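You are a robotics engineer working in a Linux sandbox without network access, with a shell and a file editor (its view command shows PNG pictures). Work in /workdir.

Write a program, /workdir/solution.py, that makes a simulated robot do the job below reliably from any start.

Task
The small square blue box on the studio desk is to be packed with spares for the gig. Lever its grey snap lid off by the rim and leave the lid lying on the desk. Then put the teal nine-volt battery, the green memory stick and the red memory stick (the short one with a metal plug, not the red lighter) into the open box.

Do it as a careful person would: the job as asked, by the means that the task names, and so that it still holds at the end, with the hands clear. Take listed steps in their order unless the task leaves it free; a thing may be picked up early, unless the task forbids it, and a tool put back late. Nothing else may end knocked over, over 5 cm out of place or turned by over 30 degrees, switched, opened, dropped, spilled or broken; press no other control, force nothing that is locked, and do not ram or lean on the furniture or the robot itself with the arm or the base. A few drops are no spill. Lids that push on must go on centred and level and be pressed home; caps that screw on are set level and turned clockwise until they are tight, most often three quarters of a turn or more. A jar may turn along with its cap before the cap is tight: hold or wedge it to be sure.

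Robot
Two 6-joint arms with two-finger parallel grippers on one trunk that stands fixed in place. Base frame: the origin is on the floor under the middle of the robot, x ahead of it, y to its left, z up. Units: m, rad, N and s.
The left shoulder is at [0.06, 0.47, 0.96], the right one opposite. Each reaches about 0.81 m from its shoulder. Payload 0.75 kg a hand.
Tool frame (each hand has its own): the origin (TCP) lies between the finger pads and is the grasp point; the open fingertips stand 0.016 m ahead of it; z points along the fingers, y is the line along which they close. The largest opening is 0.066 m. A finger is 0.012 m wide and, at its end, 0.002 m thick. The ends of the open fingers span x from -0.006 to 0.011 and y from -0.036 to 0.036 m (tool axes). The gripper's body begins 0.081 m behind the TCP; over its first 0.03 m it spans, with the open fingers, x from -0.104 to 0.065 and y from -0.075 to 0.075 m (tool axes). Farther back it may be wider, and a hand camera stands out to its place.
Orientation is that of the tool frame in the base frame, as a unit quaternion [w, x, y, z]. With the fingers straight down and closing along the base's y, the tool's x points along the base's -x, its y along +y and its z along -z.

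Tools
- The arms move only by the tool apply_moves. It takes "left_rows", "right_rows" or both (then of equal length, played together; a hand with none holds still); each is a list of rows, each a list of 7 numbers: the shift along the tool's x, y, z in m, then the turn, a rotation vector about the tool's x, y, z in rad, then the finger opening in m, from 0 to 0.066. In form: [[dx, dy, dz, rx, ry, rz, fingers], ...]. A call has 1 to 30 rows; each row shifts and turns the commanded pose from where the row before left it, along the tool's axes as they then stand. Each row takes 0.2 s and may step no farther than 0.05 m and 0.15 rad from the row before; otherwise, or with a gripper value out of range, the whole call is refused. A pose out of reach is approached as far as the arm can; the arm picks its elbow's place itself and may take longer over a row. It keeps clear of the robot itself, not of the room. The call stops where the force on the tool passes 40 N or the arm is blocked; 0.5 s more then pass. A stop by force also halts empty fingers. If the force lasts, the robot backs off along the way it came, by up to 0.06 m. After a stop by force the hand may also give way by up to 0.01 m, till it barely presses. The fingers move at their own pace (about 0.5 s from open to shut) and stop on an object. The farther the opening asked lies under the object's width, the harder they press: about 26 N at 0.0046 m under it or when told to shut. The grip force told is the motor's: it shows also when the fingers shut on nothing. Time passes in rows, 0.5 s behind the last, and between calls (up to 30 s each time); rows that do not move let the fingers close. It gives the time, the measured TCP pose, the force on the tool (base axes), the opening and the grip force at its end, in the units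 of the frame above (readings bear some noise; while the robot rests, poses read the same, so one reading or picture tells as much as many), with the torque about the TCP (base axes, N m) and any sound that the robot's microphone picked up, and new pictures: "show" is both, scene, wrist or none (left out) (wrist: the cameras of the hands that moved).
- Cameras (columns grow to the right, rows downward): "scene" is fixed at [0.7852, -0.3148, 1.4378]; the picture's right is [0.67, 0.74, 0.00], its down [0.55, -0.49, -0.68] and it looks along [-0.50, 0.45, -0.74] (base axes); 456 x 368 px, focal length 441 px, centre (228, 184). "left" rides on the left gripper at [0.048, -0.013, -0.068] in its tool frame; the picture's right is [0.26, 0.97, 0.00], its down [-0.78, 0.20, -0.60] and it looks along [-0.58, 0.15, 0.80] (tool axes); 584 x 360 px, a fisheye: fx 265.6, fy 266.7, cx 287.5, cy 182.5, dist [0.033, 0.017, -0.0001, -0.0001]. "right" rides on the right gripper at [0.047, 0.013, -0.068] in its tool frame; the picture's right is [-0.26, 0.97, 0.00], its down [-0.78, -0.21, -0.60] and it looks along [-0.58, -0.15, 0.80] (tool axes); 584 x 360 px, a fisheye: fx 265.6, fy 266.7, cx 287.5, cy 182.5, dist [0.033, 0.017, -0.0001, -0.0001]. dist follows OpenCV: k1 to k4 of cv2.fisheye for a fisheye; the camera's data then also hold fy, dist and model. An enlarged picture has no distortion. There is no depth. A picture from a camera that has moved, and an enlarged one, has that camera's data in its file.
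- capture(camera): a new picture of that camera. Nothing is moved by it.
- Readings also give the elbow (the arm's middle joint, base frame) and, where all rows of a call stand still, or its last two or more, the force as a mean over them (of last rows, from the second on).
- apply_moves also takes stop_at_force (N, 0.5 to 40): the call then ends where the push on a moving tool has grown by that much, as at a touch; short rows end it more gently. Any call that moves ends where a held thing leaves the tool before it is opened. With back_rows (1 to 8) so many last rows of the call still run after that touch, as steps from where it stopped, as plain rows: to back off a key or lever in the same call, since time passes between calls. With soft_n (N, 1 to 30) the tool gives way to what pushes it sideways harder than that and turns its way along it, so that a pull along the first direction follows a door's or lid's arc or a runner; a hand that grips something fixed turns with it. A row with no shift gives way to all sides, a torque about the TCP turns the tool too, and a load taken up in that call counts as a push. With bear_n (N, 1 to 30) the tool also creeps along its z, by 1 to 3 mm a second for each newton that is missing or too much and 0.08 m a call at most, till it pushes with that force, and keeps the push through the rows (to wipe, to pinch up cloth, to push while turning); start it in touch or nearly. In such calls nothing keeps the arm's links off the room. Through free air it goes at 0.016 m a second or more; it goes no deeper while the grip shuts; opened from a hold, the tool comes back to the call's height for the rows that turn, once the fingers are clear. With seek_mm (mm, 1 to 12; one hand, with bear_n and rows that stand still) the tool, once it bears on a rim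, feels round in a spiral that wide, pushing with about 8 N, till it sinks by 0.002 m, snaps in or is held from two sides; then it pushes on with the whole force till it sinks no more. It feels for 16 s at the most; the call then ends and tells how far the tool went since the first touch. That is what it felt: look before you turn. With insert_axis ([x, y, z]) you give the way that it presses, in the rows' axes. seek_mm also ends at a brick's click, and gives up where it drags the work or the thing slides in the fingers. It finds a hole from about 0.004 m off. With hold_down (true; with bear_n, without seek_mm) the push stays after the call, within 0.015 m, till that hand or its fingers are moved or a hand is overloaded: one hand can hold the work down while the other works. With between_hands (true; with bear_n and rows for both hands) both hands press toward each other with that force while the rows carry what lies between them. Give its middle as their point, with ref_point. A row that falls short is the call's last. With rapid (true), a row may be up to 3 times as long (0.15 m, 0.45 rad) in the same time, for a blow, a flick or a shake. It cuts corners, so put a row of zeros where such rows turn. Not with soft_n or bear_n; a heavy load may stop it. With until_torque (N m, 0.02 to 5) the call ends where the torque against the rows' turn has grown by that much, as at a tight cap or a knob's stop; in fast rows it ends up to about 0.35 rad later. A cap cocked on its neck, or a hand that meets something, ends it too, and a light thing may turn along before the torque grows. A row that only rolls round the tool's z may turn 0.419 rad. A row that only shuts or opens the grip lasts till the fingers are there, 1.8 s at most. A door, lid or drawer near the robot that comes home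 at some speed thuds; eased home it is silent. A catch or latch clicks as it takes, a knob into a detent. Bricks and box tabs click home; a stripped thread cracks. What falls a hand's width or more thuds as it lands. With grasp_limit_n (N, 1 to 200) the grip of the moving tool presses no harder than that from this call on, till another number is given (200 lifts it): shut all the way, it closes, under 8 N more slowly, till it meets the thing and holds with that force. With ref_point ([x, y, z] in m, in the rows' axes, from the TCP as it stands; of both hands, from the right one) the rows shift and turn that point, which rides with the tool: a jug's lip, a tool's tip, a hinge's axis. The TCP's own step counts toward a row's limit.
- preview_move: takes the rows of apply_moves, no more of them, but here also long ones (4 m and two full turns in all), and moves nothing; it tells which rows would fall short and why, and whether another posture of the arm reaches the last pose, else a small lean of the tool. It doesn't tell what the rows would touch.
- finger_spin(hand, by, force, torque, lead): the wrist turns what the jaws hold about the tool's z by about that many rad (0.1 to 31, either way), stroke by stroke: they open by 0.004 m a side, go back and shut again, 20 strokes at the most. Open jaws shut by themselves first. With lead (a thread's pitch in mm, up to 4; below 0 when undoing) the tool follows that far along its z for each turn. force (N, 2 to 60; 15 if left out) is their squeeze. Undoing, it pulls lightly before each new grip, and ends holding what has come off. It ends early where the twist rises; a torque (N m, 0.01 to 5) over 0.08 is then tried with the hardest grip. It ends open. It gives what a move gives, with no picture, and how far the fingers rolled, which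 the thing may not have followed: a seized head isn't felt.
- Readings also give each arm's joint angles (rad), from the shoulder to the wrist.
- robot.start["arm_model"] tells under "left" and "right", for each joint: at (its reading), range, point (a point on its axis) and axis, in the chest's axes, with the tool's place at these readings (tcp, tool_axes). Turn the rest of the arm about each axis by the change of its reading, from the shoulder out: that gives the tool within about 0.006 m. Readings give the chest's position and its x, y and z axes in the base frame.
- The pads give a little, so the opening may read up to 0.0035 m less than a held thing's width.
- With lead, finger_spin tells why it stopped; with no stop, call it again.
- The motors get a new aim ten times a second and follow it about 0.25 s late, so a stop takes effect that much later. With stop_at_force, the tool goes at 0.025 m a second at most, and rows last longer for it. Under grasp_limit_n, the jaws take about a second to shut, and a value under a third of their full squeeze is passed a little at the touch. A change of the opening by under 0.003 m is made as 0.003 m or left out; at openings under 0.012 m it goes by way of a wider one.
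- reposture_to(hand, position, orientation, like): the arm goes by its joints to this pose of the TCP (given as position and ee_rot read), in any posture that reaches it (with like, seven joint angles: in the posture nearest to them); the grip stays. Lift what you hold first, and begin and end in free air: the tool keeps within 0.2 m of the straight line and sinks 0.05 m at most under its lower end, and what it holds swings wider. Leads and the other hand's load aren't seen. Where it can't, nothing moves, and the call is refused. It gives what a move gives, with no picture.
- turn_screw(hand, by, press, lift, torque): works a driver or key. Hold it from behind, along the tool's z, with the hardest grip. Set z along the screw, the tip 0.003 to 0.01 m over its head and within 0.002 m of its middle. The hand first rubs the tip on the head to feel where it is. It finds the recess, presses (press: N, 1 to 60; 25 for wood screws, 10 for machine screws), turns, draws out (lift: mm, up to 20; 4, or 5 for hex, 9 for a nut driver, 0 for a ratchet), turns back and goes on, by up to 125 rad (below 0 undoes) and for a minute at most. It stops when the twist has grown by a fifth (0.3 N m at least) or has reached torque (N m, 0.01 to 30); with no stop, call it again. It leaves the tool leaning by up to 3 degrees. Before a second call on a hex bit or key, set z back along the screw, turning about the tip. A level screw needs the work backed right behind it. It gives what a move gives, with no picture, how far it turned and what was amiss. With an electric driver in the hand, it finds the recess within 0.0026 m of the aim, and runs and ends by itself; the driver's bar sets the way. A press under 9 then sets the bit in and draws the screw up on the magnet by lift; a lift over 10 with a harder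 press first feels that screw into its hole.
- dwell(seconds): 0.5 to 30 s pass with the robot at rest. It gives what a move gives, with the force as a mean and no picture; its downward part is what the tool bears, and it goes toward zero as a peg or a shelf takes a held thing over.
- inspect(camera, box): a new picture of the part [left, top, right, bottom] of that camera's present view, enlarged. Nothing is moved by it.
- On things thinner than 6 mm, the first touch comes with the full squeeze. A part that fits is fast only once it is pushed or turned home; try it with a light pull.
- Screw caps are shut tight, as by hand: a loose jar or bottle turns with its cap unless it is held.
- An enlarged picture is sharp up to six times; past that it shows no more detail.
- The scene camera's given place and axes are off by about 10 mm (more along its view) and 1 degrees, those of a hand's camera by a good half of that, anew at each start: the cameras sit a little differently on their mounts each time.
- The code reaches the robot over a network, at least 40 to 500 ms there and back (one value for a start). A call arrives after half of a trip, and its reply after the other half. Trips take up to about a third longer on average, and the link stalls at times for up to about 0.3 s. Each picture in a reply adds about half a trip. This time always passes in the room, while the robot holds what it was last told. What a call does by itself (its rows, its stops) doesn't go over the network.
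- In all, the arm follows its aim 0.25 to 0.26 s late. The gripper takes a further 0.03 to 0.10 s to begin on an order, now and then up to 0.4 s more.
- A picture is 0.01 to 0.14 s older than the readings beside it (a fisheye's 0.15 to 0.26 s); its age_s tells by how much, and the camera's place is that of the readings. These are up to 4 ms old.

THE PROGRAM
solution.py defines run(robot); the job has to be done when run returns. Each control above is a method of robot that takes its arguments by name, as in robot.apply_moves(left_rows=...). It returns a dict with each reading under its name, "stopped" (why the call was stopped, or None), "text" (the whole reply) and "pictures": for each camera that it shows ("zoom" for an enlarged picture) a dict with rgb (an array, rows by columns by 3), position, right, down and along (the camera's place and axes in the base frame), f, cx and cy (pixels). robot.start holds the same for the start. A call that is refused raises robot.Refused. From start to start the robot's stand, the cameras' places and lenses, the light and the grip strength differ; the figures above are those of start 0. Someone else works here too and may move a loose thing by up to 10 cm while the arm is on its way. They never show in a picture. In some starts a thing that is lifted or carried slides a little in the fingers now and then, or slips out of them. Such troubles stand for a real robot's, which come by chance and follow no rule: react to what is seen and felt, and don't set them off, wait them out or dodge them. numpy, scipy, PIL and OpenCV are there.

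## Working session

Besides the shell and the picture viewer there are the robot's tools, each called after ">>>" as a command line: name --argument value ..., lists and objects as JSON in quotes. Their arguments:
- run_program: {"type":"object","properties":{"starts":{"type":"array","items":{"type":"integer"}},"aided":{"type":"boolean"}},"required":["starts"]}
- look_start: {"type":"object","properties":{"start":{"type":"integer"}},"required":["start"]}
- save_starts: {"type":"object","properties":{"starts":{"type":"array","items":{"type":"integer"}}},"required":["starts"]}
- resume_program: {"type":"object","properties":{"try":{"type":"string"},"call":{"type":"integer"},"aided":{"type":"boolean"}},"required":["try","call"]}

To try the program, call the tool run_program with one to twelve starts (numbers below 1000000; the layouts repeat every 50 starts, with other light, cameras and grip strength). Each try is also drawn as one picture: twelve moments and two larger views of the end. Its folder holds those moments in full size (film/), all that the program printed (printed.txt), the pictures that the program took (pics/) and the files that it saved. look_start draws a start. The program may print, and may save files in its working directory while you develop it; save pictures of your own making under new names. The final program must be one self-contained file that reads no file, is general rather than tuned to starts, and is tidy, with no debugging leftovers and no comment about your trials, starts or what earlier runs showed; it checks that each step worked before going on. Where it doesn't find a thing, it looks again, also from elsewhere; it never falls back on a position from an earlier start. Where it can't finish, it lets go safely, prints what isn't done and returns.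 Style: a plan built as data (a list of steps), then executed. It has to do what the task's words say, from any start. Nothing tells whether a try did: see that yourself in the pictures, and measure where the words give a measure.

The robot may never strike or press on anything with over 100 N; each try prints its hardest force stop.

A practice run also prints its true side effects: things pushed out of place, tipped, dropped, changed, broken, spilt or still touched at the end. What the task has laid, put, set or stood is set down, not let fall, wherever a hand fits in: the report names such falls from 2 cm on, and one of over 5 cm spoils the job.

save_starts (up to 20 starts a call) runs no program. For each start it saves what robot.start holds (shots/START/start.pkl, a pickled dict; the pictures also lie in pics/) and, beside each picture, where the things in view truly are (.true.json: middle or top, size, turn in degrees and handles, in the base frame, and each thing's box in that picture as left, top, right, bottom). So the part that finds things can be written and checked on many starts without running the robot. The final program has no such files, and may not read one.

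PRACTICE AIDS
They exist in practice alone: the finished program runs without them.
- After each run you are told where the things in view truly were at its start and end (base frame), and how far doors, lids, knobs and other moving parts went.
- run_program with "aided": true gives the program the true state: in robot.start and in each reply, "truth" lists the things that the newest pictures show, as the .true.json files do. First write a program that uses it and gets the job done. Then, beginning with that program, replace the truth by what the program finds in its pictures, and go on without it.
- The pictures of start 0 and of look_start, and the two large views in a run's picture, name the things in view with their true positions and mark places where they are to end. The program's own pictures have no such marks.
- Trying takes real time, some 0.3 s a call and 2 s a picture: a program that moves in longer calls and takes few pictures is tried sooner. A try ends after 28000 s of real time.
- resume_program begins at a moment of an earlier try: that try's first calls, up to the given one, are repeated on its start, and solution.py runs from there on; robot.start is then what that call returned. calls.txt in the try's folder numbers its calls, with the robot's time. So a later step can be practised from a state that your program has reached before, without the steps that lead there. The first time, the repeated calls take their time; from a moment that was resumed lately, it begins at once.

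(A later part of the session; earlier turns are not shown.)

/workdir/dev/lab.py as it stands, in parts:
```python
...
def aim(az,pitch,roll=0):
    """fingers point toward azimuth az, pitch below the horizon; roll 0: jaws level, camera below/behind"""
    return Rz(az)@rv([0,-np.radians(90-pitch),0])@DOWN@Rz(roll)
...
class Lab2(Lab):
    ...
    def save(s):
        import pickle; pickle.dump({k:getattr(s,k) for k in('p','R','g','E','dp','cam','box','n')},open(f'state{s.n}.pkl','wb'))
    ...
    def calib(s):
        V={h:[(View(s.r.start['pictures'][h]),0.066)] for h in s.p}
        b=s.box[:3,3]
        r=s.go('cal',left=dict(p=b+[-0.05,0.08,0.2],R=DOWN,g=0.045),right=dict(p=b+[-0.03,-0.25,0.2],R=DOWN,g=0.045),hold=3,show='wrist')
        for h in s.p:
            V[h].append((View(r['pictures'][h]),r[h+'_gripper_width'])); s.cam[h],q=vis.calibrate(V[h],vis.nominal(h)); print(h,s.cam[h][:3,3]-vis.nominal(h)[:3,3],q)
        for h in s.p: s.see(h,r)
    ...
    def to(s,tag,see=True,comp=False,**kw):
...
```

```bash
cd /workdir; cat dev/vis.py; cat dev/lab.py
```

```text
import numpy as np, cv2
from scipy.optimize import least_squares
from scipy.spatial.transform import Rotation as Rot

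def unit(v):
    v=np.asarray(v,float); return v/np.linalg.norm(v,axis=-1,keepdims=True)
def turn(v): return Rot.from_rotvec(v).as_matrix()
def pose(R=None,p=(0,0,0)):
    T=np.eye(4); T[:3,3]=p
    if R is not None: T[:3,:3]=R
    return T
def inv(T): return pose(T[:3,:3].T,-T[:3,:3].T@T[:3,3])
def apply(T,P): return np.asarray(P)@T[:3,:3].T+T[:3,3]
def nudge(T,x): return pose(turn(x[3:])@T[:3,:3],T[:3,3]+x[:3])

class View:
    def __init__(self,pic):
        self.rgb=np.asarray(pic['rgb'],np.uint8); self.h,self.w=self.rgb.shape[:2]
        self.f=np.array([pic['f'],pic.get('fy',pic['f'])],float); self.c=np.array([pic['cx'],pic['cy']],float)
        self.k=np.array(pic['dist'],float) if pic.get('model')=='fisheye' else None
        u,_,v=np.linalg.svd(np.array([pic['right'],pic['down'],pic['along']],float).T)
        self.told=pose(u@v,pic['position'])
        self.tone=cv2.GaussianBlur(np.sqrt(self.rgb.astype(np.float32)+4),(0,0),0.7)
    def project(self,P):
        if self.k is None: return self.c+self.f*P[...,:2]/np.maximum(P[...,2:],1e-4)
        r=np.linalg.norm(P[...,:2],axis=-1,keepdims=True)+1e-12
        t=np.arctan2(r,P[...,2:]); t2=t*t; k=self.k
        return self.c+self.f*P[...,:2]/r*t*(1+t2*(k[0]+t2*(k[1]+t2*(k[2]+t2*k[3]))))
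    def rays(self,uv):
        q=(np.asarray(uv,float)-self.c)/self.f
        if self.k is None: return unit(np.concatenate([q,np.ones_like(q[...,:1])],-1))
        d=np.linalg.norm(q,axis=-1,keepdims=True)+1e-12; t=d.copy(); k=self.k
        for _ in range(8):
            t2=t*t; t=d/(1+t2*(k[0]+t2*(k[1]+t2*(k[2]+t2*k[3]))))
        return np.concatenate([q/d*np.sin(t),np.cos(t)],-1)
    def inside(self,uv,m=3):
        ok=(uv[...,0]>m)&(uv[...,0]<self.w-1-m)&(uv[...,1]>m)&(uv[...,1]<self.h-1-m)
        if self.k is not None: ok&=np.linalg.norm((uv-self.c)/self.f,axis=-1)<1.13
        return ok
    def sample(self,uv,img=None):
        img=self.tone if img is None else img
        flat=np.asarray(uv,np.float32).reshape(-1,2); n=len(flat)
        flat=np.concatenate([flat,np.zeros((-n%1024,2),np.float32)]).reshape(-1,1024,2)
        out=cv2.remap(img,flat,None,cv2.INTER_LINEAR,borderMode=cv2.BORDER_REPLICATE)
        return out.reshape((-1,)+img.shape[2:])[:n].reshape(uv.shape[:-1]+img.shape[2:])
    def normals(self,P,D):
        uv=self.project(P); t=self.project(P+1e-4*D)-uv
        t/=np.linalg.norm(t,axis=-1,keepdims=True)+1e-12
        return uv,np.stack([-t[...,1],t[...,0]],-1)
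    def step(self,uv,n,gap=1.0):
        return self.sample(uv+gap*n)-self.sample(uv-gap*n)
    def nearest_edges(self,uv,n,reach):
        s=np.arange(-reach-1.5,reach+1.51,0.5); t=np.stack([n[:,1],-n[:,0]],-1)
        line=uv[:,None]+s[None,:,None]*n[:,None]
        prof=sum(self.sample(line+o*t[:,None]) for o in(-1.5,0,1.5))/3
        g=np.linalg.norm(prof[:,4:]-prof[:,:-4],axis=2); s=s[2:-2]
        peak=(g[:,1:-1]>=g[:,:-2])&(g[:,1:-1]>=g[:,2:])
        merit=peak*np.sqrt(g[:,1:-1])*np.exp(-0.5*(s[1:-1]/reach)**2)
        i=merit.argmax(1)+1; k=np.arange(len(i)); a,b,c=g[k,i-1],g[k,i],g[k,i+1]
        return s[i]+np.clip(0.25*(a-c)/(a-2*b+c-1e-9),-.25,.25),b*peak.any(1)

TIP_Z=0.016; TIP_X=(-0.0025,0.0078)
def finger_edges(w,eye):
    L=[]
    for side in(-1,1):
        a=np.array([TIP_X[1],w/2-0.0001,TIP_Z]); b=np.array([TIP_X[0],w/2-0.0001,TIP_Z])
        out=np.array([0.198,0.436,-1]); back=np.array([-0.347,0.09,-1]); o=a+[0,0.0003,0]
        S=[(o+0.002*out,o+0.025*out,14)]
        if side*eye[1]<w/2-0.008 and w>0.01: S+=[(.85*a+.15*b,.15*a+.85*b,8),(b+0.002*back,b+0.035*back,14)]
        L+=[(p*[1,side,1],q*[1,side,1],n) for p,q,n in S]
    return np.vstack([np.linspace(p,q,n) for p,q,n in L]),np.vstack([np.tile(unit(q-p),(n,1)) for p,q,n in L])
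def cuboid(lo,hi):
    return np.vstack([np.eye(3),-np.eye(3)]),np.r_[hi,-np.asarray(lo,float)]
def finger_solids(w,m=0.0015):
    out=[]
    for s in(-1,1):
        N=np.array([[0,-s,-0.09],[0,s,0.436],[1,0,0.198],[-1,0,0.347],[0,0,1]])
        d=np.array([-w/2,w/2+0.0005,TIP_X[1],-TIP_X[0],0])+N[:,2]*TIP_Z+m
        out.append((N,d))
        y=sorted([s*(w/2+0.002),s*(w/2+0.036)])
        out.append(cuboid([-0.03,y[0],-0.09],[0.030,y[1],-0.034]))
    return out
def hidden(eye,P,solids,slack=3e-4):
    D=P-eye; length=np.linalg.norm(D,axis=1); out=np.zeros(len(P),bool)
    for N,d in solids:
        rate=D@N.T; room=d-N@eye
        with np.errstate(divide='ignore',invalid='ignore'): t=room/rate
        enter=np.where(rate<0,t,0).max(1); leave=np.where(rate>0,t,np.inf).min(1)
        missed=((rate==0)&(room<0)).any(1)
        out|=~missed&((np.minimum(leave,1)-np.maximum(enter,0))*length>slack)
    return out

def calibrate(views,nominal):
    """views: [(View, opening)] -> camera pose in the tool frame, quality"""
    g=np.arange(-0.017,0.0171,0.001); best=None
    R=nominal[:3,:3]
    offs=np.stack(np.meshgrid(g,g,g[::2],indexing='ij'),-1).reshape(-1,3); score=0
    for v,w in views:
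        P,D=finger_edges(w,nominal[:3,3]); P,D=P[::2],D[::2]
        uv,n=v.normals((P[None]-nominal[:3,3]-offs[:,None])@R,D@R)
        gap=2.0*v.f[0]/265
        score=score+np.sqrt(np.minimum(np.linalg.norm(v.step(uv,n,gap),axis=-1),5)).mean(1)
    T=nudge(nominal,np.r_[offs[np.argmax(score)],0,0,0]); x=np.r_[T[:3,3]-nominal[:3,3],0,0,0]
    for reach in(5,3,2,1.5):
        obs=[]
        for v,w in views:
            P,D=finger_edges(w,T[:3,3]); C=inv(T)
            uv,n=v.normals(apply(C,P),D@C[:3,:3].T); s,st=v.nearest_edges(uv,n,reach*v.f[0]/265)
            ok=v.inside(uv)&(st>0.5); obs.append((v,P[ok],(uv+s[:,None]*n)[ok],n[ok],len(P)))
        def res(x):
            C=inv(nudge(nominal,x))
            return np.concatenate([((v.project(apply(C,P))-q)*n).sum(1) for v,P,q,n,_ in obs]+[x[3:]/0.01*0.4])
        o=least_squares(res,x,loss='cauchy',f_scale=reach/4,x_scale=[1e-3]*3+[1e-2]*3); x=o.x; T=nudge(nominal,x)
    return T,float((abs(o.fun[:-3])<0.7).sum()/sum(b[4] for b in obs))

class Shape:
    def __init__(self,blocks,spacing=0.004):
        P=[];D=[];E=[]
        for lo,hi in blocks:
            lo,hi=np.array(lo,float),np.array(hi,float)
            for ax in range(3):
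                n=max(2,int((hi[ax]-lo[ax])/spacing))
                for a in(lo,hi):
                    for b in(lo,hi):
                        q=np.zeros((n,3)); q[:,(ax+1)%3]=a[(ax+1)%3]; q[:,(ax+2)%3]=b[(ax+2)%3]
                        q[:,ax]=lo[ax]+(np.arange(n)+.5)/n*(hi[ax]-lo[ax])
                        P.append(q); D.append(np.tile(np.eye(3)[ax],(n,1))); E.append(np.full(n,len(E)))
        self.P,self.D,self.E=np.vstack(P),np.vstack(D),np.concatenate(E)
        self.solids=[cuboid(lo,hi) for lo,hi in blocks]
BODY=([-.035,-.035,0],[.035,.035,.0421]); LID=([-.036,-.036,.042],[.036,.036,.064])
SHUT=Shape([BODY,LID])

def visible(view,cam,shape,T,w):
    """cam: camera in tool frame, T: object in tool frame"""
    ok=~hidden(apply(inv(T),cam[:3,3]),shape.P,shape.solids)
    if w is not None: ok&=~hidden(cam[:3,3],apply(T,shape.P),finger_solids(w))
    return ok&view.inside(view.project(apply(inv(cam)@T,shape.P)))
def fit(view,cam,shape,T,w,shift=30,reaches=(6,4,2.5,1.5)):
    z=view.f[0]/265
    if shift:
        ok=visible(view,cam,shape,T,w); C=inv(cam)@T; c=apply(C,shape.P.mean(0))
        best=(-1,T)
        for depth in(0.9,0.95,1,1.05,1.1):
          for yaw in(-0.08,0,0.08):
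            K=C@pose(turn([0,0,yaw])); K[:3,3]+=c*(depth-1)
            uv,n=view.normals(apply(K,shape.P[ok]),shape.D[ok]@K[:3,:3].T)
            g=np.arange(-shift,shift+.1,2)*z; d=np.stack(np.meshgrid(g,g),-1).reshape(-1,2)
            sc=np.sqrt(np.minimum(np.linalg.norm(view.step(uv[None]+d[:,None],n[None],1.5*z),axis=-1),4)).mean(1)
            i=sc.argmax()
            if sc[i]>best[0]:
                a=unit(c); b=view.rays(view.project(c)+d[i]); best=(sc[i],cam@pose(turn(np.cross(a,b)))@K)
        T=best[1]
    T0=T; mid=pose(None,shape.P.mean(0)); x=np.zeros(6)
    at=lambda x: nudge(T0@mid,x)@inv(mid)
    for reach in reaches:
        ok=visible(view,cam,shape,T,w); C=inv(cam)@T; P=shape.P[ok]
        uv,n=view.normals(apply(C,P),shape.D[ok]@C[:3,:3].T); s,st=view.nearest_edges(uv,n,reach*z)
        q=uv+s[:,None]*n; wt=np.clip(st/1.0,0,1)*(st>0.25); ic=inv(cam)
        res=lambda x: np.r_[((view.project(apply(ic@at(x),P))-q)*n).sum(1)*wt/z,x[:3]/0.02*.3,x[3:]/0.08*.3]
        o=least_squares(res,x,loss='cauchy',f_scale=reach/4,x_scale=[1e-3]*3+[1e-2]*3); x=o.x; T=at(x)
    good=(abs(o.fun[:-6])<0.7*wt)
    return T,float(good.mean()),int(good.sum())
def overlay(view,cam,items,w,scale=1):
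    im=cv2.resize(view.rgb[:,:,::-1],None,fx=scale,fy=scale,interpolation=cv2.INTER_CUBIC)
    def dots(P,col):
        for u in (view.project(P)+.5)*scale-.5: cv2.circle(im,tuple(int(k) for k in np.round(np.clip(u,-999,9999)*8)),8,col,-1,cv2.LINE_AA,3)
    if w is not None: dots(apply(inv(cam),finger_edges(w,cam[:3,3])[0]),(255,255,0))
    for shape,T in items:
        dots(apply(inv(cam)@T,shape.P[visible(view,cam,shape,T,w)]),(0,255,0))
    return im
def nominal(hand):
    s=1 if hand=='left' else -1
    along=unit([-0.5767,s*0.153,0.8025]); right=np.array([s*0.2575,0.9663,0]); right=unit(right-along*(right@along))
    return pose(np.c_[right,np.cross(along,right),along],[0.0476,-s*0.0127,-0.0678])
import numpy as np
from scipy.spatial.transform import Rotation as Rot
np.set_printoptions(precision=4,suppress=True,linewidth=200)
def R_of(q): return Rot.from_quat([q[1],q[2],q[3],q[0]]).as_matrix()
DOWN=np.array([[-1.,0,0],[0,1,0],[0,0,-1]])
def rv(v): return Rot.from_rotvec(v).as_matrix()
def Rz(d): return rv([0,0,np.radians(d)])
def frame(z,y):
    z=np.array(z,float); z/=np.linalg.norm(z); y=np.array(y,float); y-=z*(y@z); y/=np.linalg.norm(y)
    return np.c_[np.cross(y,z),y,z]
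def aim(az,pitch,roll=0):
    """fingers point toward azimuth az, pitch below the horizon; roll 0: jaws level, camera below/behind"""
    return Rz(az)@rv([0,-np.radians(90-pitch),0])@DOWN@Rz(roll)
class Lab:
    def __init__(s,robot,cmd=None):
        s.r=robot; s.last=robot.start
        s.p={};s.R={};s.g={}
        for h in('left','right'): s.sync(h); s.g[h]=min(0.066,max(0,s.last[h+'_gripper_width']))
        if cmd:
            for h,(p,R,g) in cmd.items(): s.p[h]=np.array(p);s.R[h]=np.array(R);s.g[h]=g
        s.n=0
    def sync(s,h): s.p[h]=np.array(s.last[h+'_position']); s.R[h]=R_of(s.last[h+'_ee_rot'])
    def truth(s,name):
        return [t for t in s.last.get('truth',[]) if t['name']==name]
    def go(s,tag='',step=0.04,turn=0.13,n=1,hold=0,show='none',**kw):
        goals={h:kw.pop(h) for h in('left','right') if h in kw}
        G={}
        for h,g in goals.items():
            p=np.array(g['p'],float) if 'p' in g else s.p[h]+np.array(g.get('d',[0,0,0.]))
            R=g.get('R',s.R[h]); G[h]=(p,R,g.get('g',s.g[h]))
            n=int(max(n,np.ceil(np.linalg.norm(p-s.p[h])/step),np.ceil(Rot.from_matrix(s.R[h].T@R).magnitude()/turn)))
        rows={}
        for h,(p,R1,g) in G.items():
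            w=Rot.from_matrix(s.R[h].T@R1).as_rotvec()/n; R=s.R[h].copy(); L=[]
            for i in range(n):
                L.append([float(x) for x in list(R.T@((p-s.p[h])/n))+list(w)+[g]]); R=R@rv(w)
            rows[h+'_rows']=L+[[0,0,0,0,0,0,g]]*hold
            s.p[h],s.R[h],s.g[h]=p,R1,g
        N=n+hold
        for i in range(0,N,30):
            a={k:v[i:i+30] for k,v in rows.items()}
            if show!='none' and i+30>=N: a['show']=show
            s.last=r=s.r.apply_moves(**a,**kw); s.n+=1
            if r['stopped']: break
        s.report(tag,list(G))
        import pickle; pickle.dump(dict(tag=tag,n=s.n,p=dict(s.p),R=dict(s.R),r={k:v for k,v in r.items() if k!='pictures'}),open('log.pkl','ab'))
        if r['stopped']:
            for h in G: s.sync(h)
        return r
    def report(s,tag,hs):
        r=s.last
        print(f"[{s.n}] {tag} t={r['time']}",'STOP '+str(r['stopped']) if r['stopped'] else '',[l for l in r['text'].split('\n') if not any(l.startswith(k) for k in('left','right','chest','time'))] or '')
        for h in hs:
            e=Rot.from_matrix(R_of(r[h+'_ee_rot'])@s.R[h].T).as_rotvec(degrees=True)
            print(f"    {h[0]} p={np.array(r[h+'_position'])} lag={np.round(1000*(np.array(r[h+'_position'])-s.p[h]),1)} rot={np.round(e,1)} F={r[h+'_ft_force']} w={r[h+'_gripper_width']} ff={r[h+'_finger_force']}")
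        if r.get('pictures'):
            print('    '+' | '.join(f"{t['name'][9:]} {t['centre']} yaw {t['yaw']} tilt {t['tilt']}" for t in r.get('truth',[]) if t['name'].startswith('ear')))
    def zoom(s,cam,box):
        s.n+=1; return s.r.inspect(camera=cam,box=box)
    def cap(s,cam):
        s.n+=1; return s.r.capture(camera=cam)

import vis
from vis import pose,inv,View,SHUT,Shape,BODY,LID
import cv2
class Lab2(Lab):
    def __init__(s,robot,state=None):
        Lab.__init__(s,robot)
        s.E={h:np.eye(3) for h in s.p}; s.dp={h:np.zeros(3) for h in s.p}; s.cam={}
        s.k=0
        if state:
            import pickle; d=pickle.load(open(state,'rb'))
            for k,v in d.items(): setattr(s,k,v)
        else: s.box=s.true_box(s.last)
    def save(s):
        import pickle; pickle.dump({k:getattr(s,k) for k in('p','R','g','E','dp','cam','box','n')},open(f'state{s.n}.pkl','wb'))
    def true_box(s,r):
        t=[t for t in r.get('truth',[]) if t['name']=='ear plug box']
        if not t: return s.box
        t=t[0]; return pose(Rz((t['yaw']+45)%90-45),[t['centre'][0],t['centre'][1],0.75])
    def calib(s):
        V={h:[(View(s.r.start['pictures'][h]),0.066)] for h in s.p}
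        b=s.box[:3,3]
        r=s.go('cal',left=dict(p=b+[-0.05,0.08,0.2],R=DOWN,g=0.045),right=dict(p=b+[-0.03,-0.25,0.2],R=DOWN,g=0.045),hold=3,show='wrist')
        for h in s.p:
            V[h].append((View(r['pictures'][h]),r[h+'_gripper_width'])); s.cam[h],q=vis.calibrate(V[h],vis.nominal(h)); print(h,s.cam[h][:3,3]-vis.nominal(h)[:3,3],q)
        for h in s.p: s.see(h,r)
    def read(s,h,r=None):
        r=r or s.last; return pose(R_of(r[h+'_ee_rot']),r[h+'_position'])
    def true(s,h):
        T=s.read(h); return pose(s.E[h]@T[:3,:3],T[:3,3]+s.dp[h])
    def see(s,h,r=None,shape=SHUT,shift=24,follow=True):
        if r is None: r=s.last
        v=View(r['pictures'][h])
        if follow: s.box=s.true_box(r)
        w=s.last[h+'_gripper_width']
        T,q,n=vis.fit(v,s.cam[h],shape,inv(s.true(h))@s.box,w,shift=shift)
        H=s.box@inv(T); Rd=s.read(h)
        if q>0.55 and n>45 and np.linalg.norm(H[:3,3]-Rd[:3,3])<0.018: s.E[h]=H[:3,:3]@Rd[:3,:3].T; s.dp[h]=H[:3,3]-Rd[:3,3]
        print(f"    see {h} q={q:.2f}/{n} inbox={np.round(inv(T)[:3,3]*1e3,1)} dp={np.round((H[:3,3]-Rd[:3,3])*1e3,1)} E={np.round(Rot.from_matrix(H[:3,:3]@Rd[:3,:3].T).as_rotvec(degrees=True),1)}")
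        cv2.imwrite(f'see{s.n:03d}{h[0]}.png',vis.overlay(v,s.cam[h],[(shape,T)],w))
    def goal(s,h,p,R,g=None,comp=False,tip=True):
        """p: fingertip middle in box frame"""
        if tip: p=np.array(p,float)-R@np.array([0.0027,0,0.016])
        G=s.box@pose(R,p); d=dict(p=G[:3,3]-s.dp[h],R=s.E[h].T@G[:3,:3])
        if comp:
            d['p']=d['p']+s.p[h]-s.read(h)[:3,3]
        if g is not None: d['g']=g
        return d
    def to(s,tag,see=True,comp=False,**kw):
        hs=[h for h in('left','right') if h in kw]
        for h in hs: kw[h]=s.goal(h,*kw[h],comp=comp)
        kw.setdefault('hold',2); kw.setdefault('show','wrist' if see else 'none')
        r=s.go(tag,**kw)
        if see:
            for h in hs: s.see(h,r)
        return r
```

View /workdir/start0/pics/000_scene.png

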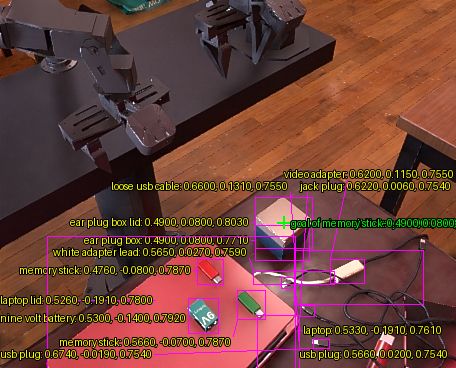

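View /workdir/runs/011_start2/film.png

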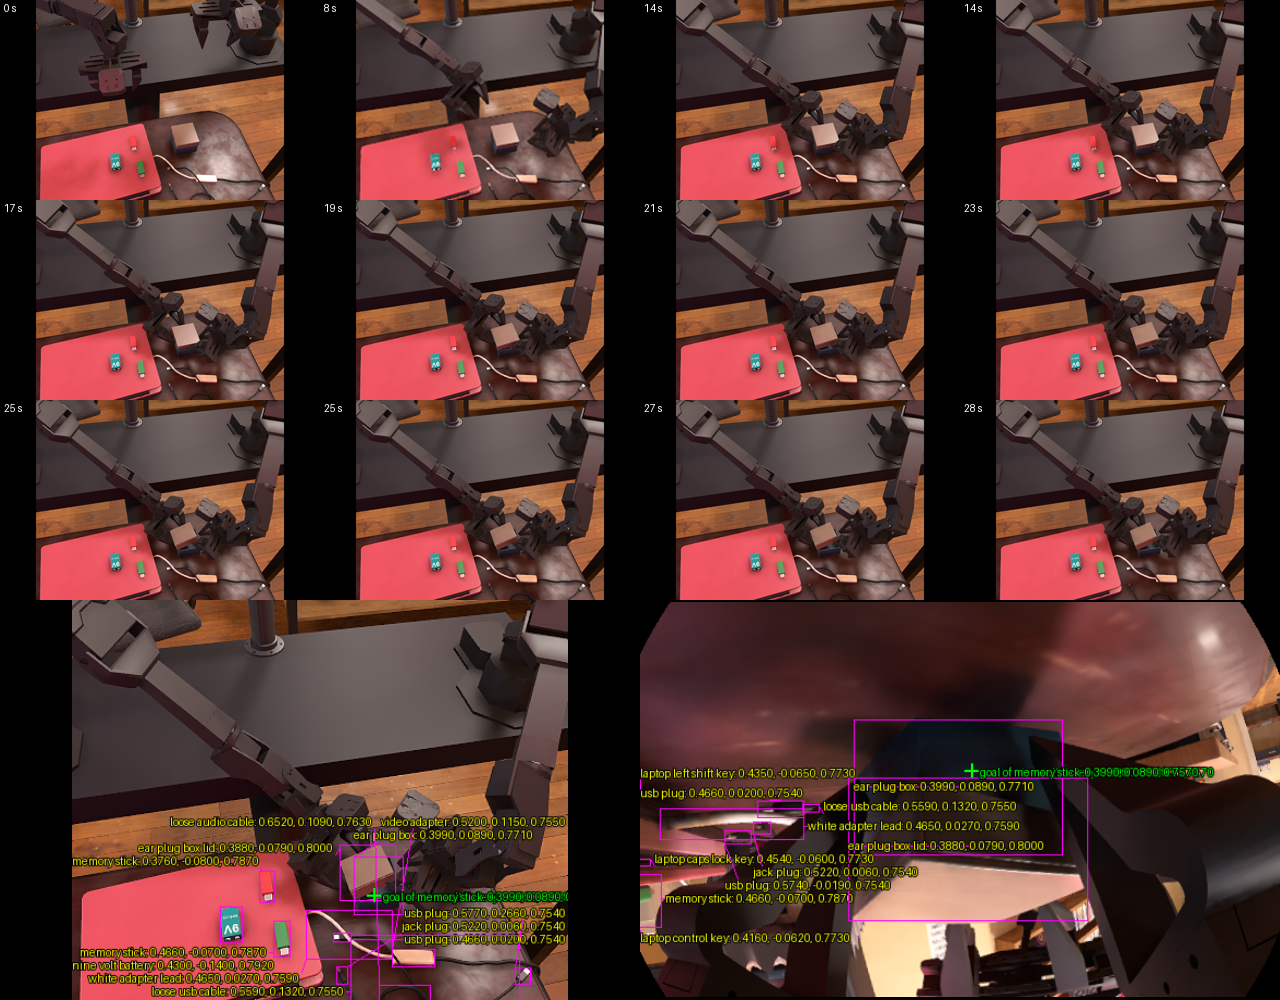

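```bash
cd /workdir; cat runs/011_start2/printed.txt; cat dev/kin.py; cat shots/0/pics/*scene*.true.json | head -c 3000
```

```text
[1] cal t=2.0  
    l p=[0.3405 0.1589 0.9555] lag=[ 0.5 -1.1  5.5] rot=[-0.5 -0.5  0.1] F=[1.2, -2.1, 6.1] w=0.0451 ff=0.1
    r p=[ 0.3591 -0.168   0.9416] lag=[-0.9  2.  -8.4] rot=[-0.9  0.9 -0.2] F=[12.1, 13.7, 1.4] w=0.0451 ff=0.1
    box [0.39, 0.08, 0.771] yaw -90.0 tilt 0 | box lid [0.39, 0.08, 0.803] yaw -90.0 tilt 0
left [ 0.0039  0.0031 -0.0034] 0.9375
right [ 0.0027  0.005  -0.0037] 0.8688524590163934
    see left q=0.82/133 inbox=[-53.2  75.9 207.1] dp=[-3.7 -3.   1.6] E=[-2.3  0.1 -0.3]
    see right q=0.95/158 inbox=[ -32.5 -244.8  195.8] dp=[-1.6  3.2  4.2] E=[ 2.7  0.1 -2.8]
[2] over t=8.0  
    l p=[0.4506 0.1407 0.8842] lag=[-1.6 -0.8  1.5] rot=[-0.2 -0.2  0.5] F=[-22.4, 10.6, 0.0] w=0.04 ff=0.0
    r p=[0.3293 0.0128 0.8764] lag=[2.7 1.  7.8] rot=[ 0.5 -0.6 -0.4] F=[1.1, -0.2, 4.9] w=0.0622 ff=0.1
    box [0.39, 0.08, 0.771] yaw -90.0 tilt 0 | box lid [0.39, 0.08, 0.803] yaw -90.0 tilt 0
    see left q=0.96/178 inbox=[ 63.6  59.8 136.1] dp=[ 3.  -0.9  1.9] E=[-2.4 -0.7  0.5]
    see right q=0.93/169 inbox=[-66.4 -66.7 130.4] dp=[-5.7  0.5  4. ] E=[ 3.3  3.  -2.2]
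[3] over t=10.4  
    l p=[0.4379 0.1277 0.838 ] lag=[ 3.1 -1.   5.7] rot=[-0.1 -0.4  0. ] F=[5.8, -1.7, 4.6] w=0.04 ff=0.0
    r p=[0.3502 0.0353 0.8126] lag=[-1.7 -0.5  3.8] rot=[ 0.2 -0.  -0. ] F=[-5.1, -11.0, 7.3] w=0.0622 ff=0.1
    box [0.39, 0.08, 0.771] yaw -90.0 tilt 0 | box lid [0.39, 0.08, 0.803] yaw -90.0 tilt 0
    see left q=0.91/132 inbox=[51.4 47.2 89.3] dp=[ 3.5 -0.5  1.3] E=[-2.7 -0.8  0.6]
    see right q=0.86/143 inbox=[-45.5 -44.6  64.9] dp=[-5.7  0.1  2.3] E=[ 2.9  3.3 -1.7]
[4] down t=12.6  
    l p=[0.4217 0.117  0.8112] lag=[ 2.3 -0.4  5.9] rot=[-0.4 -0.6  0.1] F=[6.1, -2.4, 4.6] w=0.04 ff=0.0
    r p=[0.3677 0.0506 0.7937] lag=[-0.1 -0.1  4.1] rot=[-0.3 -0.1 -0.1] F=[-6.3, -12.0, 7.2] w=0.0622 ff=0.1
    box [0.39, 0.08, 0.771] yaw -90.0 tilt 0 | box lid [0.39, 0.08, 0.803] yaw -90.0 tilt 0
    see left q=0.92/108 inbox=[35.4 35.4 62.5] dp=[ 3.7 -1.6  1.3] E=[-1.9 -0.9  0.6]
    see right q=0.77/91 inbox=[-28.6 -29.9  45.7] dp=[-6.3 -0.5  2. ] E=[ 3.9  2.5 -1.8]
[5] down t=14.2  
    l p=[0.4188 0.1131 0.8092] lag=[3.9 0.1 5.1] rot=[-0.1 -0.7 -0. ] F=[4.4, -0.7, 4.3] w=0.04 ff=0.1
    r p=[0.3728 0.0568 0.7938] lag=[-0.4 -0.5  4.2] rot=[-0.1 -0.2 -0. ] F=[-8.0, -13.9, 7.2] w=0.0622 ff=0.4
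    box [0.391, 0.081, 0.771] yaw -90.0 tilt 0 | box lid [0.391, 0.081, 0.803] yaw -90.0 tilt 0
    see left q=0.83/95 inbox=[31.3 31.1 60.5] dp=[ 3.5 -1.   1.3] E=[-2.1 -0.9  0.7]
    see right q=0.75/83 inbox=[-24.4 -23.9  46.7] dp=[-6.2  0.3  2.9] E=[ 3.9  2.3 -1.7]
[6] push t=16.6  ['heard: pop']
    l p=[0.4193 0.114  0.8072] lag=[8.  4.6 3.1] rot=[-0.2 -0.7  0.4] F=[3.1, 3.2, 3.4] w=0.0392 ff=1.0
    r p=[0.3761 0.0594 0.7904] lag=[-0.6 -1.5  0.8] rot=[-0.3 -0.1 -0.2] F=[-6.6, -12.5, 6.5] w=0.0618 ff=1.2
    box [0.397, 0.087, 0.771] yaw -89.0 tilt 0 | box lid [0.392, 0.081, 0.803] yaw -88.0 tilt 1
    see left q=0.74/84 inbox=[27.2 27.7 56.8] dp=[ 4.4  1.1 -0.4] E=[-2.8 -0.4  1.2]
    see right q=0.74/84 inbox=[-27.  -25.7  43.3] dp=[-5.6  1.4  2.9] E=[ 3.2  3.5 -1.4]
[7] push t=18.7  
    l p=[0.4197 0.1151 0.8071] lag=[11.2  8.5  3. ] rot=[-0.2 -0.5  0.5] F=[13.4, 3.4, 6.5] w=0.0403 ff=4.4
    r p=[0.3789 0.0631 0.7839] lag=[-0.7 -0.6  4.3] rot=[ 0.  -0.3 -0.4] F=[-9.2, -11.8, 10.7] w=0.0625 ff=5.3
    box [0.399, 0.088, 0.771] yaw -89.0 tilt 0 | box lid [0.392, 0.081, 0.802] yaw -87.0 tilt 12
    see left q=0.63/72 inbox=[25.9 26.5 57.5] dp=[ 4.7 -0.2  0.4] E=[-3.9  0.2  1. ]
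    see right q=0.48/56 inbox=[-30.7 -26.4  40.5] dp=[-10.1  -2.    6.6] E=[ 3.2  3.1 -1.7]
[8] lift t=20.9 STOP stopped in row 6 (right hand): the held thing left the tool; the commanded pose is now the measured one ['stopped in row 6 (right hand): the held thing left the tool; the commanded pose is now the measured one']
    l p=[0.4171 0.1138 0.8089] lag=[ 8.6  7.2 -7.2] rot=[0.2 0.1 0.8] F=[6.5, -4.9, 0.2] w=0.0389 ff=0.1
    r p=[0.378  0.0633 0.7771] lag=[-1.6 -0.4  2.5] rot=[-0.1 -0.2 -0. ] F=[0.7, -0.1, 1.2] w=0.0618 ff=0.3
    box [0.399, 0.089, 0.771] yaw -90.0 tilt 0 | box lid [0.387, 0.079, 0.801] yaw -88.0 tilt 16
    see left q=0.60/70 inbox=[21.7 24.7 59.9] dp=[ 3.6 -0.1  1. ] E=[-4.6  0.1  1. ]
    see right q=0.50/57 inbox=[-26.1 -25.1  29.6] dp=[-5.1  0.6  2.5] E=[ 3.1  2.8 -1.7]
[9] lift t=23.1  
    l p=[0.417  0.116  0.8095] lag=[ -0.1   2.2 -11.4] rot=[0.5 0.6 0.4] F=[10.6, -7.5, -7.2] w=0.0389 ff=0.0
    r p=[0.3786 0.0644 0.7784] lag=[0.6 1.1 6.3] rot=[ 0.3 -0.4 -0.1] F=[-0.7, 0.3, 2.3] w=0.0618 ff=0.3
    box [0.399, 0.089, 0.771] yaw -90.0 tilt 0 | box lid [0.388, 0.08, 0.802] yaw -88.0 tilt 14
    see left q=0.59/67 inbox=[21.6 25.  58.4] dp=[ 3.6 -2.  -1.1] E=[-3.   0.1  1. ]
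    see right q=0.47/53 inbox=[-26.2 -24.3  31.3] dp=[-5.8  0.3  2.9] E=[ 3.2  2.4 -2. ]
[10] lift t=25.2  
    l p=[0.4159 0.1167 0.8202] lag=[ -1.2   2.9 -12.7] rot=[0.7 0.8 0.4] F=[6.1, -4.2, -7.5] w=0.0389 ff=0.1
    r p=[0.3786 0.064  0.7755] lag=[0.6 0.7 8.4] rot=[ 0.5 -0.3 -0.1] F=[-4.3, -6.8, 7.5] w=0.0614 ff=0.0
    box [0.399, 0.089, 0.771] yaw -90.0 tilt 0 | box lid [0.388, 0.079, 0.8] yaw -85.0 tilt 27
    see left q=0.53/74 inbox=[20.1 24.9 67.6] dp=[ 3.2 -2.8 -2.6] E=[-3.1  0.1  1.2]
    see right q=0.46/52 inbox=[-25.9 -24.7  28. ] dp=[-5.5  0.3  2.5] E=[ 3.2  2.5 -1.6]
[11] lift t=27.3  
    l p=[0.4148 0.1172 0.831 ] lag=[ -2.3   3.4 -13.9] rot=[0.8 1.2 0.3] F=[-1.1, 0.0, -7.7] w=0.0389 ff=0.1
    r p=[0.3786 0.0639 0.771 ] lag=[0.6 0.6 8.9] rot=[ 0.5 -0.4 -0.1] F=[-3.1, -5.7, 7.5] w=0.0614 ff=0.0
    box [0.399, 0.089, 0.771] yaw -90.0 tilt 0 | box lid [0.388, 0.079, 0.8] yaw -85.0 tilt 27
    see left q=0.59/83 inbox=[21.3 29.7 80.4] dp=[ 5.5  1.5 -0.6] E=[-5.1  1.   0.7]
    see right q=0.36/39 inbox=[-21.  -21.9  20.9] dp=[-0.6  3.2 -0.1] E=[ 2.8  2.1 -2.4]
import numpy as np,pickle
from scipy.spatial.transform import Rotation as Rot
J6=[0,1,3,4,5,6]
class Kin:
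    def __init__(s,start,h):
        m=start['arm_model'][h]; c=np.array(start['chest position'])
        s.at=np.array(m['at'])[J6]; s.pt=np.array(m['point'])[J6]+c; s.ax=np.array(m['axis'])[J6]; s.ax/=np.linalg.norm(s.ax,axis=1)[:,None]
        s.range=np.array(m['range'])[J6]; s.p=np.array(m['tcp'])+c; u,_,v=np.linalg.svd(np.array(m['tool_axes']).T); s.R=u@v
    def fk(s,q):
        R=np.eye(3);t=np.zeros(3);A=[];P=[]
        for i in range(6):
            A.append(R@s.ax[i]);P.append(R@s.pt[i]+t)
            Q=Rot.from_rotvec(s.ax[i]*(q[i]-s.at[i])).as_matrix(); t=t+R@(s.pt[i]-Q@s.pt[i]); R=R@Q
        p=R@s.p+t; A=np.array(A);P=np.array(P)
        return p,R@s.R,np.vstack([np.cross(A,p-P).T,A.T])
    def ik(s,p,R,q):
        q=q.copy()
        for _ in range(60):
            a,B,J=s.fk(q); e=np.r_[p-a,Rot.from_matrix(R@B.T).as_rotvec()]
            if abs(e).max()<1e-6: break
            d=np.linalg.solve(J.T@J+1e-6*np.eye(6),J.T@e); q+=d/max(1,abs(d).max()/.3)
        return q,abs(e).max()
def logs(f):
    o=[];f=open(f,'rb')
    while True:
        try:o.append(pickle.load(f))
        except EOFError: return o
{"time_s": 0.0, "things": [{"name": "ear plug box", "centre": [0.49, 0.08, 0.771], "size": [0.07, 0.07, 0.042], "yaw": -90.0, "tilt": 0, "foot_top_z": [0.75, 0.792], "box": [255, 225, 309, 260]}, {"name": "nine volt battery", "centre": [0.53, -0.14, 0.792], "size": [0.026, 0.045, 0.017], "yaw": -90.0, "tilt": 0, "foot_top_z": [0.783, 0.8], "box": [188, 298, 218, 333]}, {"name": "memory stick", "centre": [0.476, -0.08, 0.787], "size": [0.018, 0.052, 0.008], "yaw": -90.0, "tilt": 0, "foot_top_z": [0.783, 0.791], "box": [197, 259, 223, 284]}, {"name": "memory stick", "centre": [0.566, -0.07, 0.787], "size": [0.018, 0.052, 0.008], "yaw": -90.0, "tilt": 0, "foot_top_z":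 [0.783, 0.791], "box": [237, 290, 265, 319]}, {"name": "ear plug box lid", "centre": [0.49, 0.08, 0.803], "size": [0.072, 0.072, 0.022], "yaw": -90.0, "tilt": 0, "foot_top_z": [0.792, 0.814], "box": [255, 197, 312, 248]}, {"name": "laptop lid", "centre": [0.526, -0.191, 0.78], "handles": [[0.419, -0.199, 0.779]], "moves": "turns", "axis": [-0.07, 1.0, 0.0], "pivot": [0.64, -0.183, 0.776], "now": -0.0, "shut_open": [0.0, 103.0], "box": [47, 236, 295, 368]}, {"name": "laptop", "centre": [0.533, -0.191, 0.761], "size": [0.325, 0.227, 0.022], "yaw": -86.0, "tilt": 0, "foot_top_z": [0.75, 0.772], "box": [257, 315, 299, 368]}, {"name": "white adapter lead", "centre": [0.565, 0.027, 0.759], "corners": [[0.612, 0.085, 0.755], [0.612, 0.085, 0.755], [0.52, -0.016, 0.762], [0.521, -0.029, 0.762]], "top_z": 0.762, "box": [253, 271, 334, 284]}, {"name": "usb plug", "centre": [0.566, 0.02, 0.754], "size": [0.025, 0.011, 0.008], "yaw": 80.0, "tilt": 0, "foot_top_z": [0.75, 0.758], "box": [281, 277, 295, 288]}, {"name": "jack plug", "centre": [0.622, 0.006, 0.754], "size": [0.025, 0.008, 0.008], "yaw": 13.0, "tilt": 3, "foot_top_z": [0.75, 0.759], "box": [300, 305, 314, 316]}, {"name": "video adapter", "centre": [0.62, 0.115, 0.755], "size": [0.062, 0.022, 0.011], "yaw": 76.0, "tilt": 0, "foot_top_z": [0.75, 0.761], "box": [330, 259, 364, 283]}, {"name": "usb plug", "centre": [0.674, -0.019, 0.754], "size": [0.025, 0.011, 0.008], "yaw": 38.0, "tilt": 1, "foot_top_z": [0.75, 0.758], "box": [313, 339, 329, 348]}, {"name": "loose usb cable", "centre": [0.66, 0.131, 0.755], "corners": [[0.704, 0.202, 0.752], [0.683, 0.254, 0.754], [0.568, 0.032, 0.754], [0.568, 0.032, 0.754]], "top_z": 0.765, "box": [294, 250, 423, 304]}, {"name": "kick fader", "centre": [0.464, -0.498, 0.815], "handles":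 [[0.464, -0.498, 0.816]], "moves": "slides", "axis": [0.99, 0.0, 0.16], "now": -0.0, "shut_open": [0.0, 0.08]}]}
```

```bash
cd /workdir; cat > solution.py <<'EOF'
import sys; sys.path.insert(0,'/workdir/dev')
from lab import *
def run(robot):
    L=Lab2(robot); L.calib()
    P=30; RL=aim(-90,P,90); RR=aim(90,42,0); w=0.045
    up=RL[:,1]*np.sign(RL[2,1])
    lt=lambda y,z:(np.array([0,y,z])+up*w/2,RL,w)
    rt=lambda y,z:(np.array([0,y,z]),RR,0.04)
    L.to('over',left=lt(0.085,0.11),right=rt(-0.075,0.11))
    L.to('over',left=lt(0.065,0.06),right=rt(-0.06,0.075),comp=True)
    L.to('down',left=lt(0.048,0.039),right=rt(-0.047,0.050),comp=True)
    L.to('near',left=lt(0.039,0.037),right=rt(-0.041,0.046),comp=True,show='both')
    L.save()
    print(L.last['left_joint angles'],L.last['right_joint angles'],RL)
EOF
```

```text
(no output)
```

>>> run_program --starts '[5]' --aided true

```text
start 5: the program ran to its end; ended at 11 s after 5 calls; force stops 0; side effects: none; picture: runs/013_start5/film.png
truly, at the start (base frame, m): ear plug box middle [0.44, 0.08, 0.771], turned -90.0 degrees; nine volt battery middle [0.48, -0.14, 0.792], turned -90.0 degrees; memory stick middle [0.426, -0.08, 0.787], turned -90.0 degrees; memory stick middle [0.516, -0.07, 0.787], turned -90.0 degrees; laptop lid middle [0.476, -0.191, 0.78], turned to -0.0 degrees (shut 0.0, open 103.0); ear plug box lid middle [0.44, 0.08, 0.803], turned -90.0 degrees; laptop middle [0.483, -0.191, 0.761], turned -86.0 degrees; white adapter lead middle [0.515, 0.027, 0.759]; usb plug middle [0.516, 0.02, 0.754], turned 80.0 degrees; jack plug middle [0.572, 0.006, 0.754], turned 13.0 degrees; usb plug middle [0.624, -0.019, 0.754], turned 38.0 degrees; video adapter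 middle [0.57, 0.115, 0.755], turned 76.0 degrees; loose usb cable middle [0.61, 0.131, 0.755]
truly, at the end (base frame, m): ear plug box middle [0.44, 0.08, 0.771], turned -90.0 degrees; nine volt battery middle [0.48, -0.14, 0.792], turned -90.0 degrees; memory stick middle [0.426, -0.08, 0.787], turned -90.0 degrees; memory stick middle [0.516, -0.07, 0.787], turned -90.0 degrees; ear plug box lid middle [0.44, 0.08, 0.803], turned -90.0 degrees; white adapter lead middle [0.515, 0.027, 0.759]; usb plug middle [0.516, 0.02, 0.754], turned 80.0 degrees; jack plug middle [0.572, 0.006, 0.754], turned 13.0 degrees; video adapter middle [0.57, 0.115, 0.755], turned 76.0 degrees; laptop lid middle [0.476, -0.191, 0.78], turned to -0.0 degrees (shut 0.0, open 103.0); usb plug middle [0.624, -0.019, 0.754], turned 38.0 degrees; laptop middle [0.483, -0.191, 0.761], turned -86.0 degrees; loose usb cable middle [0.61, 0.131, 0.755]; usb plug middle [0.627, 0.265, 0.754], turned -62.0 degrees; lighter middle [0.699, 0.032, 0.757], turned -164.0 degrees; loose usb cable middle [0.703, 0.081, 0.758]
truly, parts that move: laptop lid turns from 0 (shut) to 103 (open) degrees: -0 at the start, -0 to -0 on the way, -0 at the end; kick fader slides from 0 (shut) to 80 (open) mm: -0 at the start, -0 to -0 on the way, -0 at the end
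.0011  0.0067] 0.9513888888888888
right [-0.0039 -0.003  -0.0075] 0.9166666666666666
    see left q=0.70/80 inbox=[-63.8  83.  235.7] dp=[-13.5   4.4  28.8] E=[ 0.2 -0.3 -0.2]
    see right q=0.57/52 inbox=[  -9.3 -267.7  217.1] dp=[ 21.5 -19.    8.5] E=[0.2 1.1 7.1]
[2] over t=7.3  
    l p=[0.4228 0.1644 0.9143] lag=[-14.5  -3.2  26.8] rot=[-0.1 27.9 48.6] F=[-2.9, -0.3, 5.4] w=0.045 ff=0.1
    r p=[ 0.4279 -0.0528  0.898 ] lag=[-12.1 -47.7  25.3] rot=[-10.6  10.6 -23.5] F=[-12.6, -10.9, 2.2] w=0.04 ff=0.1
    box [0.44, 0.08, 0.771] yaw -90.0 tilt 0 | box lid [0.44, 0.08, 0.803] yaw -90.0 tilt 0
    see left q=0.93/85 inbox=[-12.8  88.6 165.9] dp=[4.4 4.2 1.6] E=[0.1 0.  1.4]
    see right q=0.80/127 inbox=[ -14.8 -133.5  149.2] dp=[-2.7 -0.7  1.2] E=[-2.6 -2.2  2.7]
[3] over t=8.5  
    l p=[0.4226 0.1648 0.9094] lag=[-24.8  18.2 100.4] rot=[ 0.6 28.5 50.1] F=[-6.6, 3.5, 2.0] w=0.045 ff=0.0
    r p=[ 0.4389 -0.0405  0.8725] lag=[-15.9 -98.8  61.3] rot=[-12.4   9.6 -21.5] F=[-11.3, -10.7, 3.3] w=0.04 ff=0.0
    box [0.44, 0.08, 0.771] yaw -90.0 tilt 0 | box lid [0.44, 0.08, 0.803] yaw -90.0 tilt 0
    see left q=0.96/91 inbox=[-12.1  90.4 161. ] dp=[5.3 5.6 1.6] E=[-0.3 -0.2  0.6]
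    see right q=0.82/113 inbox=[  -4.4 -119.6  121.3] dp=[-3.3  0.9 -1.2] E=[-2.  -2.3  4.7]
[4] down t=9.5  
    l p=[0.4221 0.164  0.9041] lag=[-34.7  57.2 189.6] rot=[ 0.6 28.1 49.4] F=[-9.9, 5.4, 2.7] w=0.045 ff=0.0
    r p=[ 0.4426 -0.0255  0.8498] lag=[ -16.5 -146.3   97.2] rot=[-11.8   9.7 -19.8] F=[-12.3, -12.7, 3.2] w=0.04 ff=0.1
    box [0.44, 0.08, 0.771] yaw -90.0 tilt 0 | box lid [0.44, 0.08, 0.803] yaw -90.0 tilt 0
    see left q=0.95/91 inbox=[-12.4  89.8 156.6] dp=[5.5 5.8 2.5] E=[-0.4 -0.1  0.7]
    see right q=0.87/108 inbox=[  -1.3 -110.7  108.2] dp=[-3.9 -5.2  8.4] E=[-1.4 -2.5  4.5]
[5] near t=10.5  
    l p=[0.421  0.161  0.8993] lag=[-45.5 102.4 277. ] rot=[ 1.  28.9 49.7] F=[-11.1, 8.3, 2.6] w=0.045 ff=0.0
    r p=[ 0.4465 -0.0101  0.829 ] lag=[ -14.  -190.6  125.9] rot=[-11.3   9.4 -20.1] F=[-12.0, -12.4, 3.9] w=0.04 ff=0.0
    box [0.44, 0.08, 0.771] yaw -90.0 tilt 0 | box lid [0.44, 0.08, 0.803] yaw -90.0 tilt 0
    see left q=0.96/94 inbox=[-13.5  88.  151. ] dp=[5.5 7.  1.7] E=[-0.5 -0.3  0.5]
    see right q=0.79/71 inbox=[  1.9 -95.4  87.4] dp=[-4.6 -5.3  8.4] E=[-1.8 -2.6  4. ]
[0.559, 0.218, 0.0, 2.155, 1.742, 0.367, -3.065] [0.766, 0.714, 0.0, 1.417, 0.66, 0.543, -0.794] [[ 1.     0.     0.   ]
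 [ 0.    -0.5   -0.866]
 [-0.     0.866 -0.5  ]]
```

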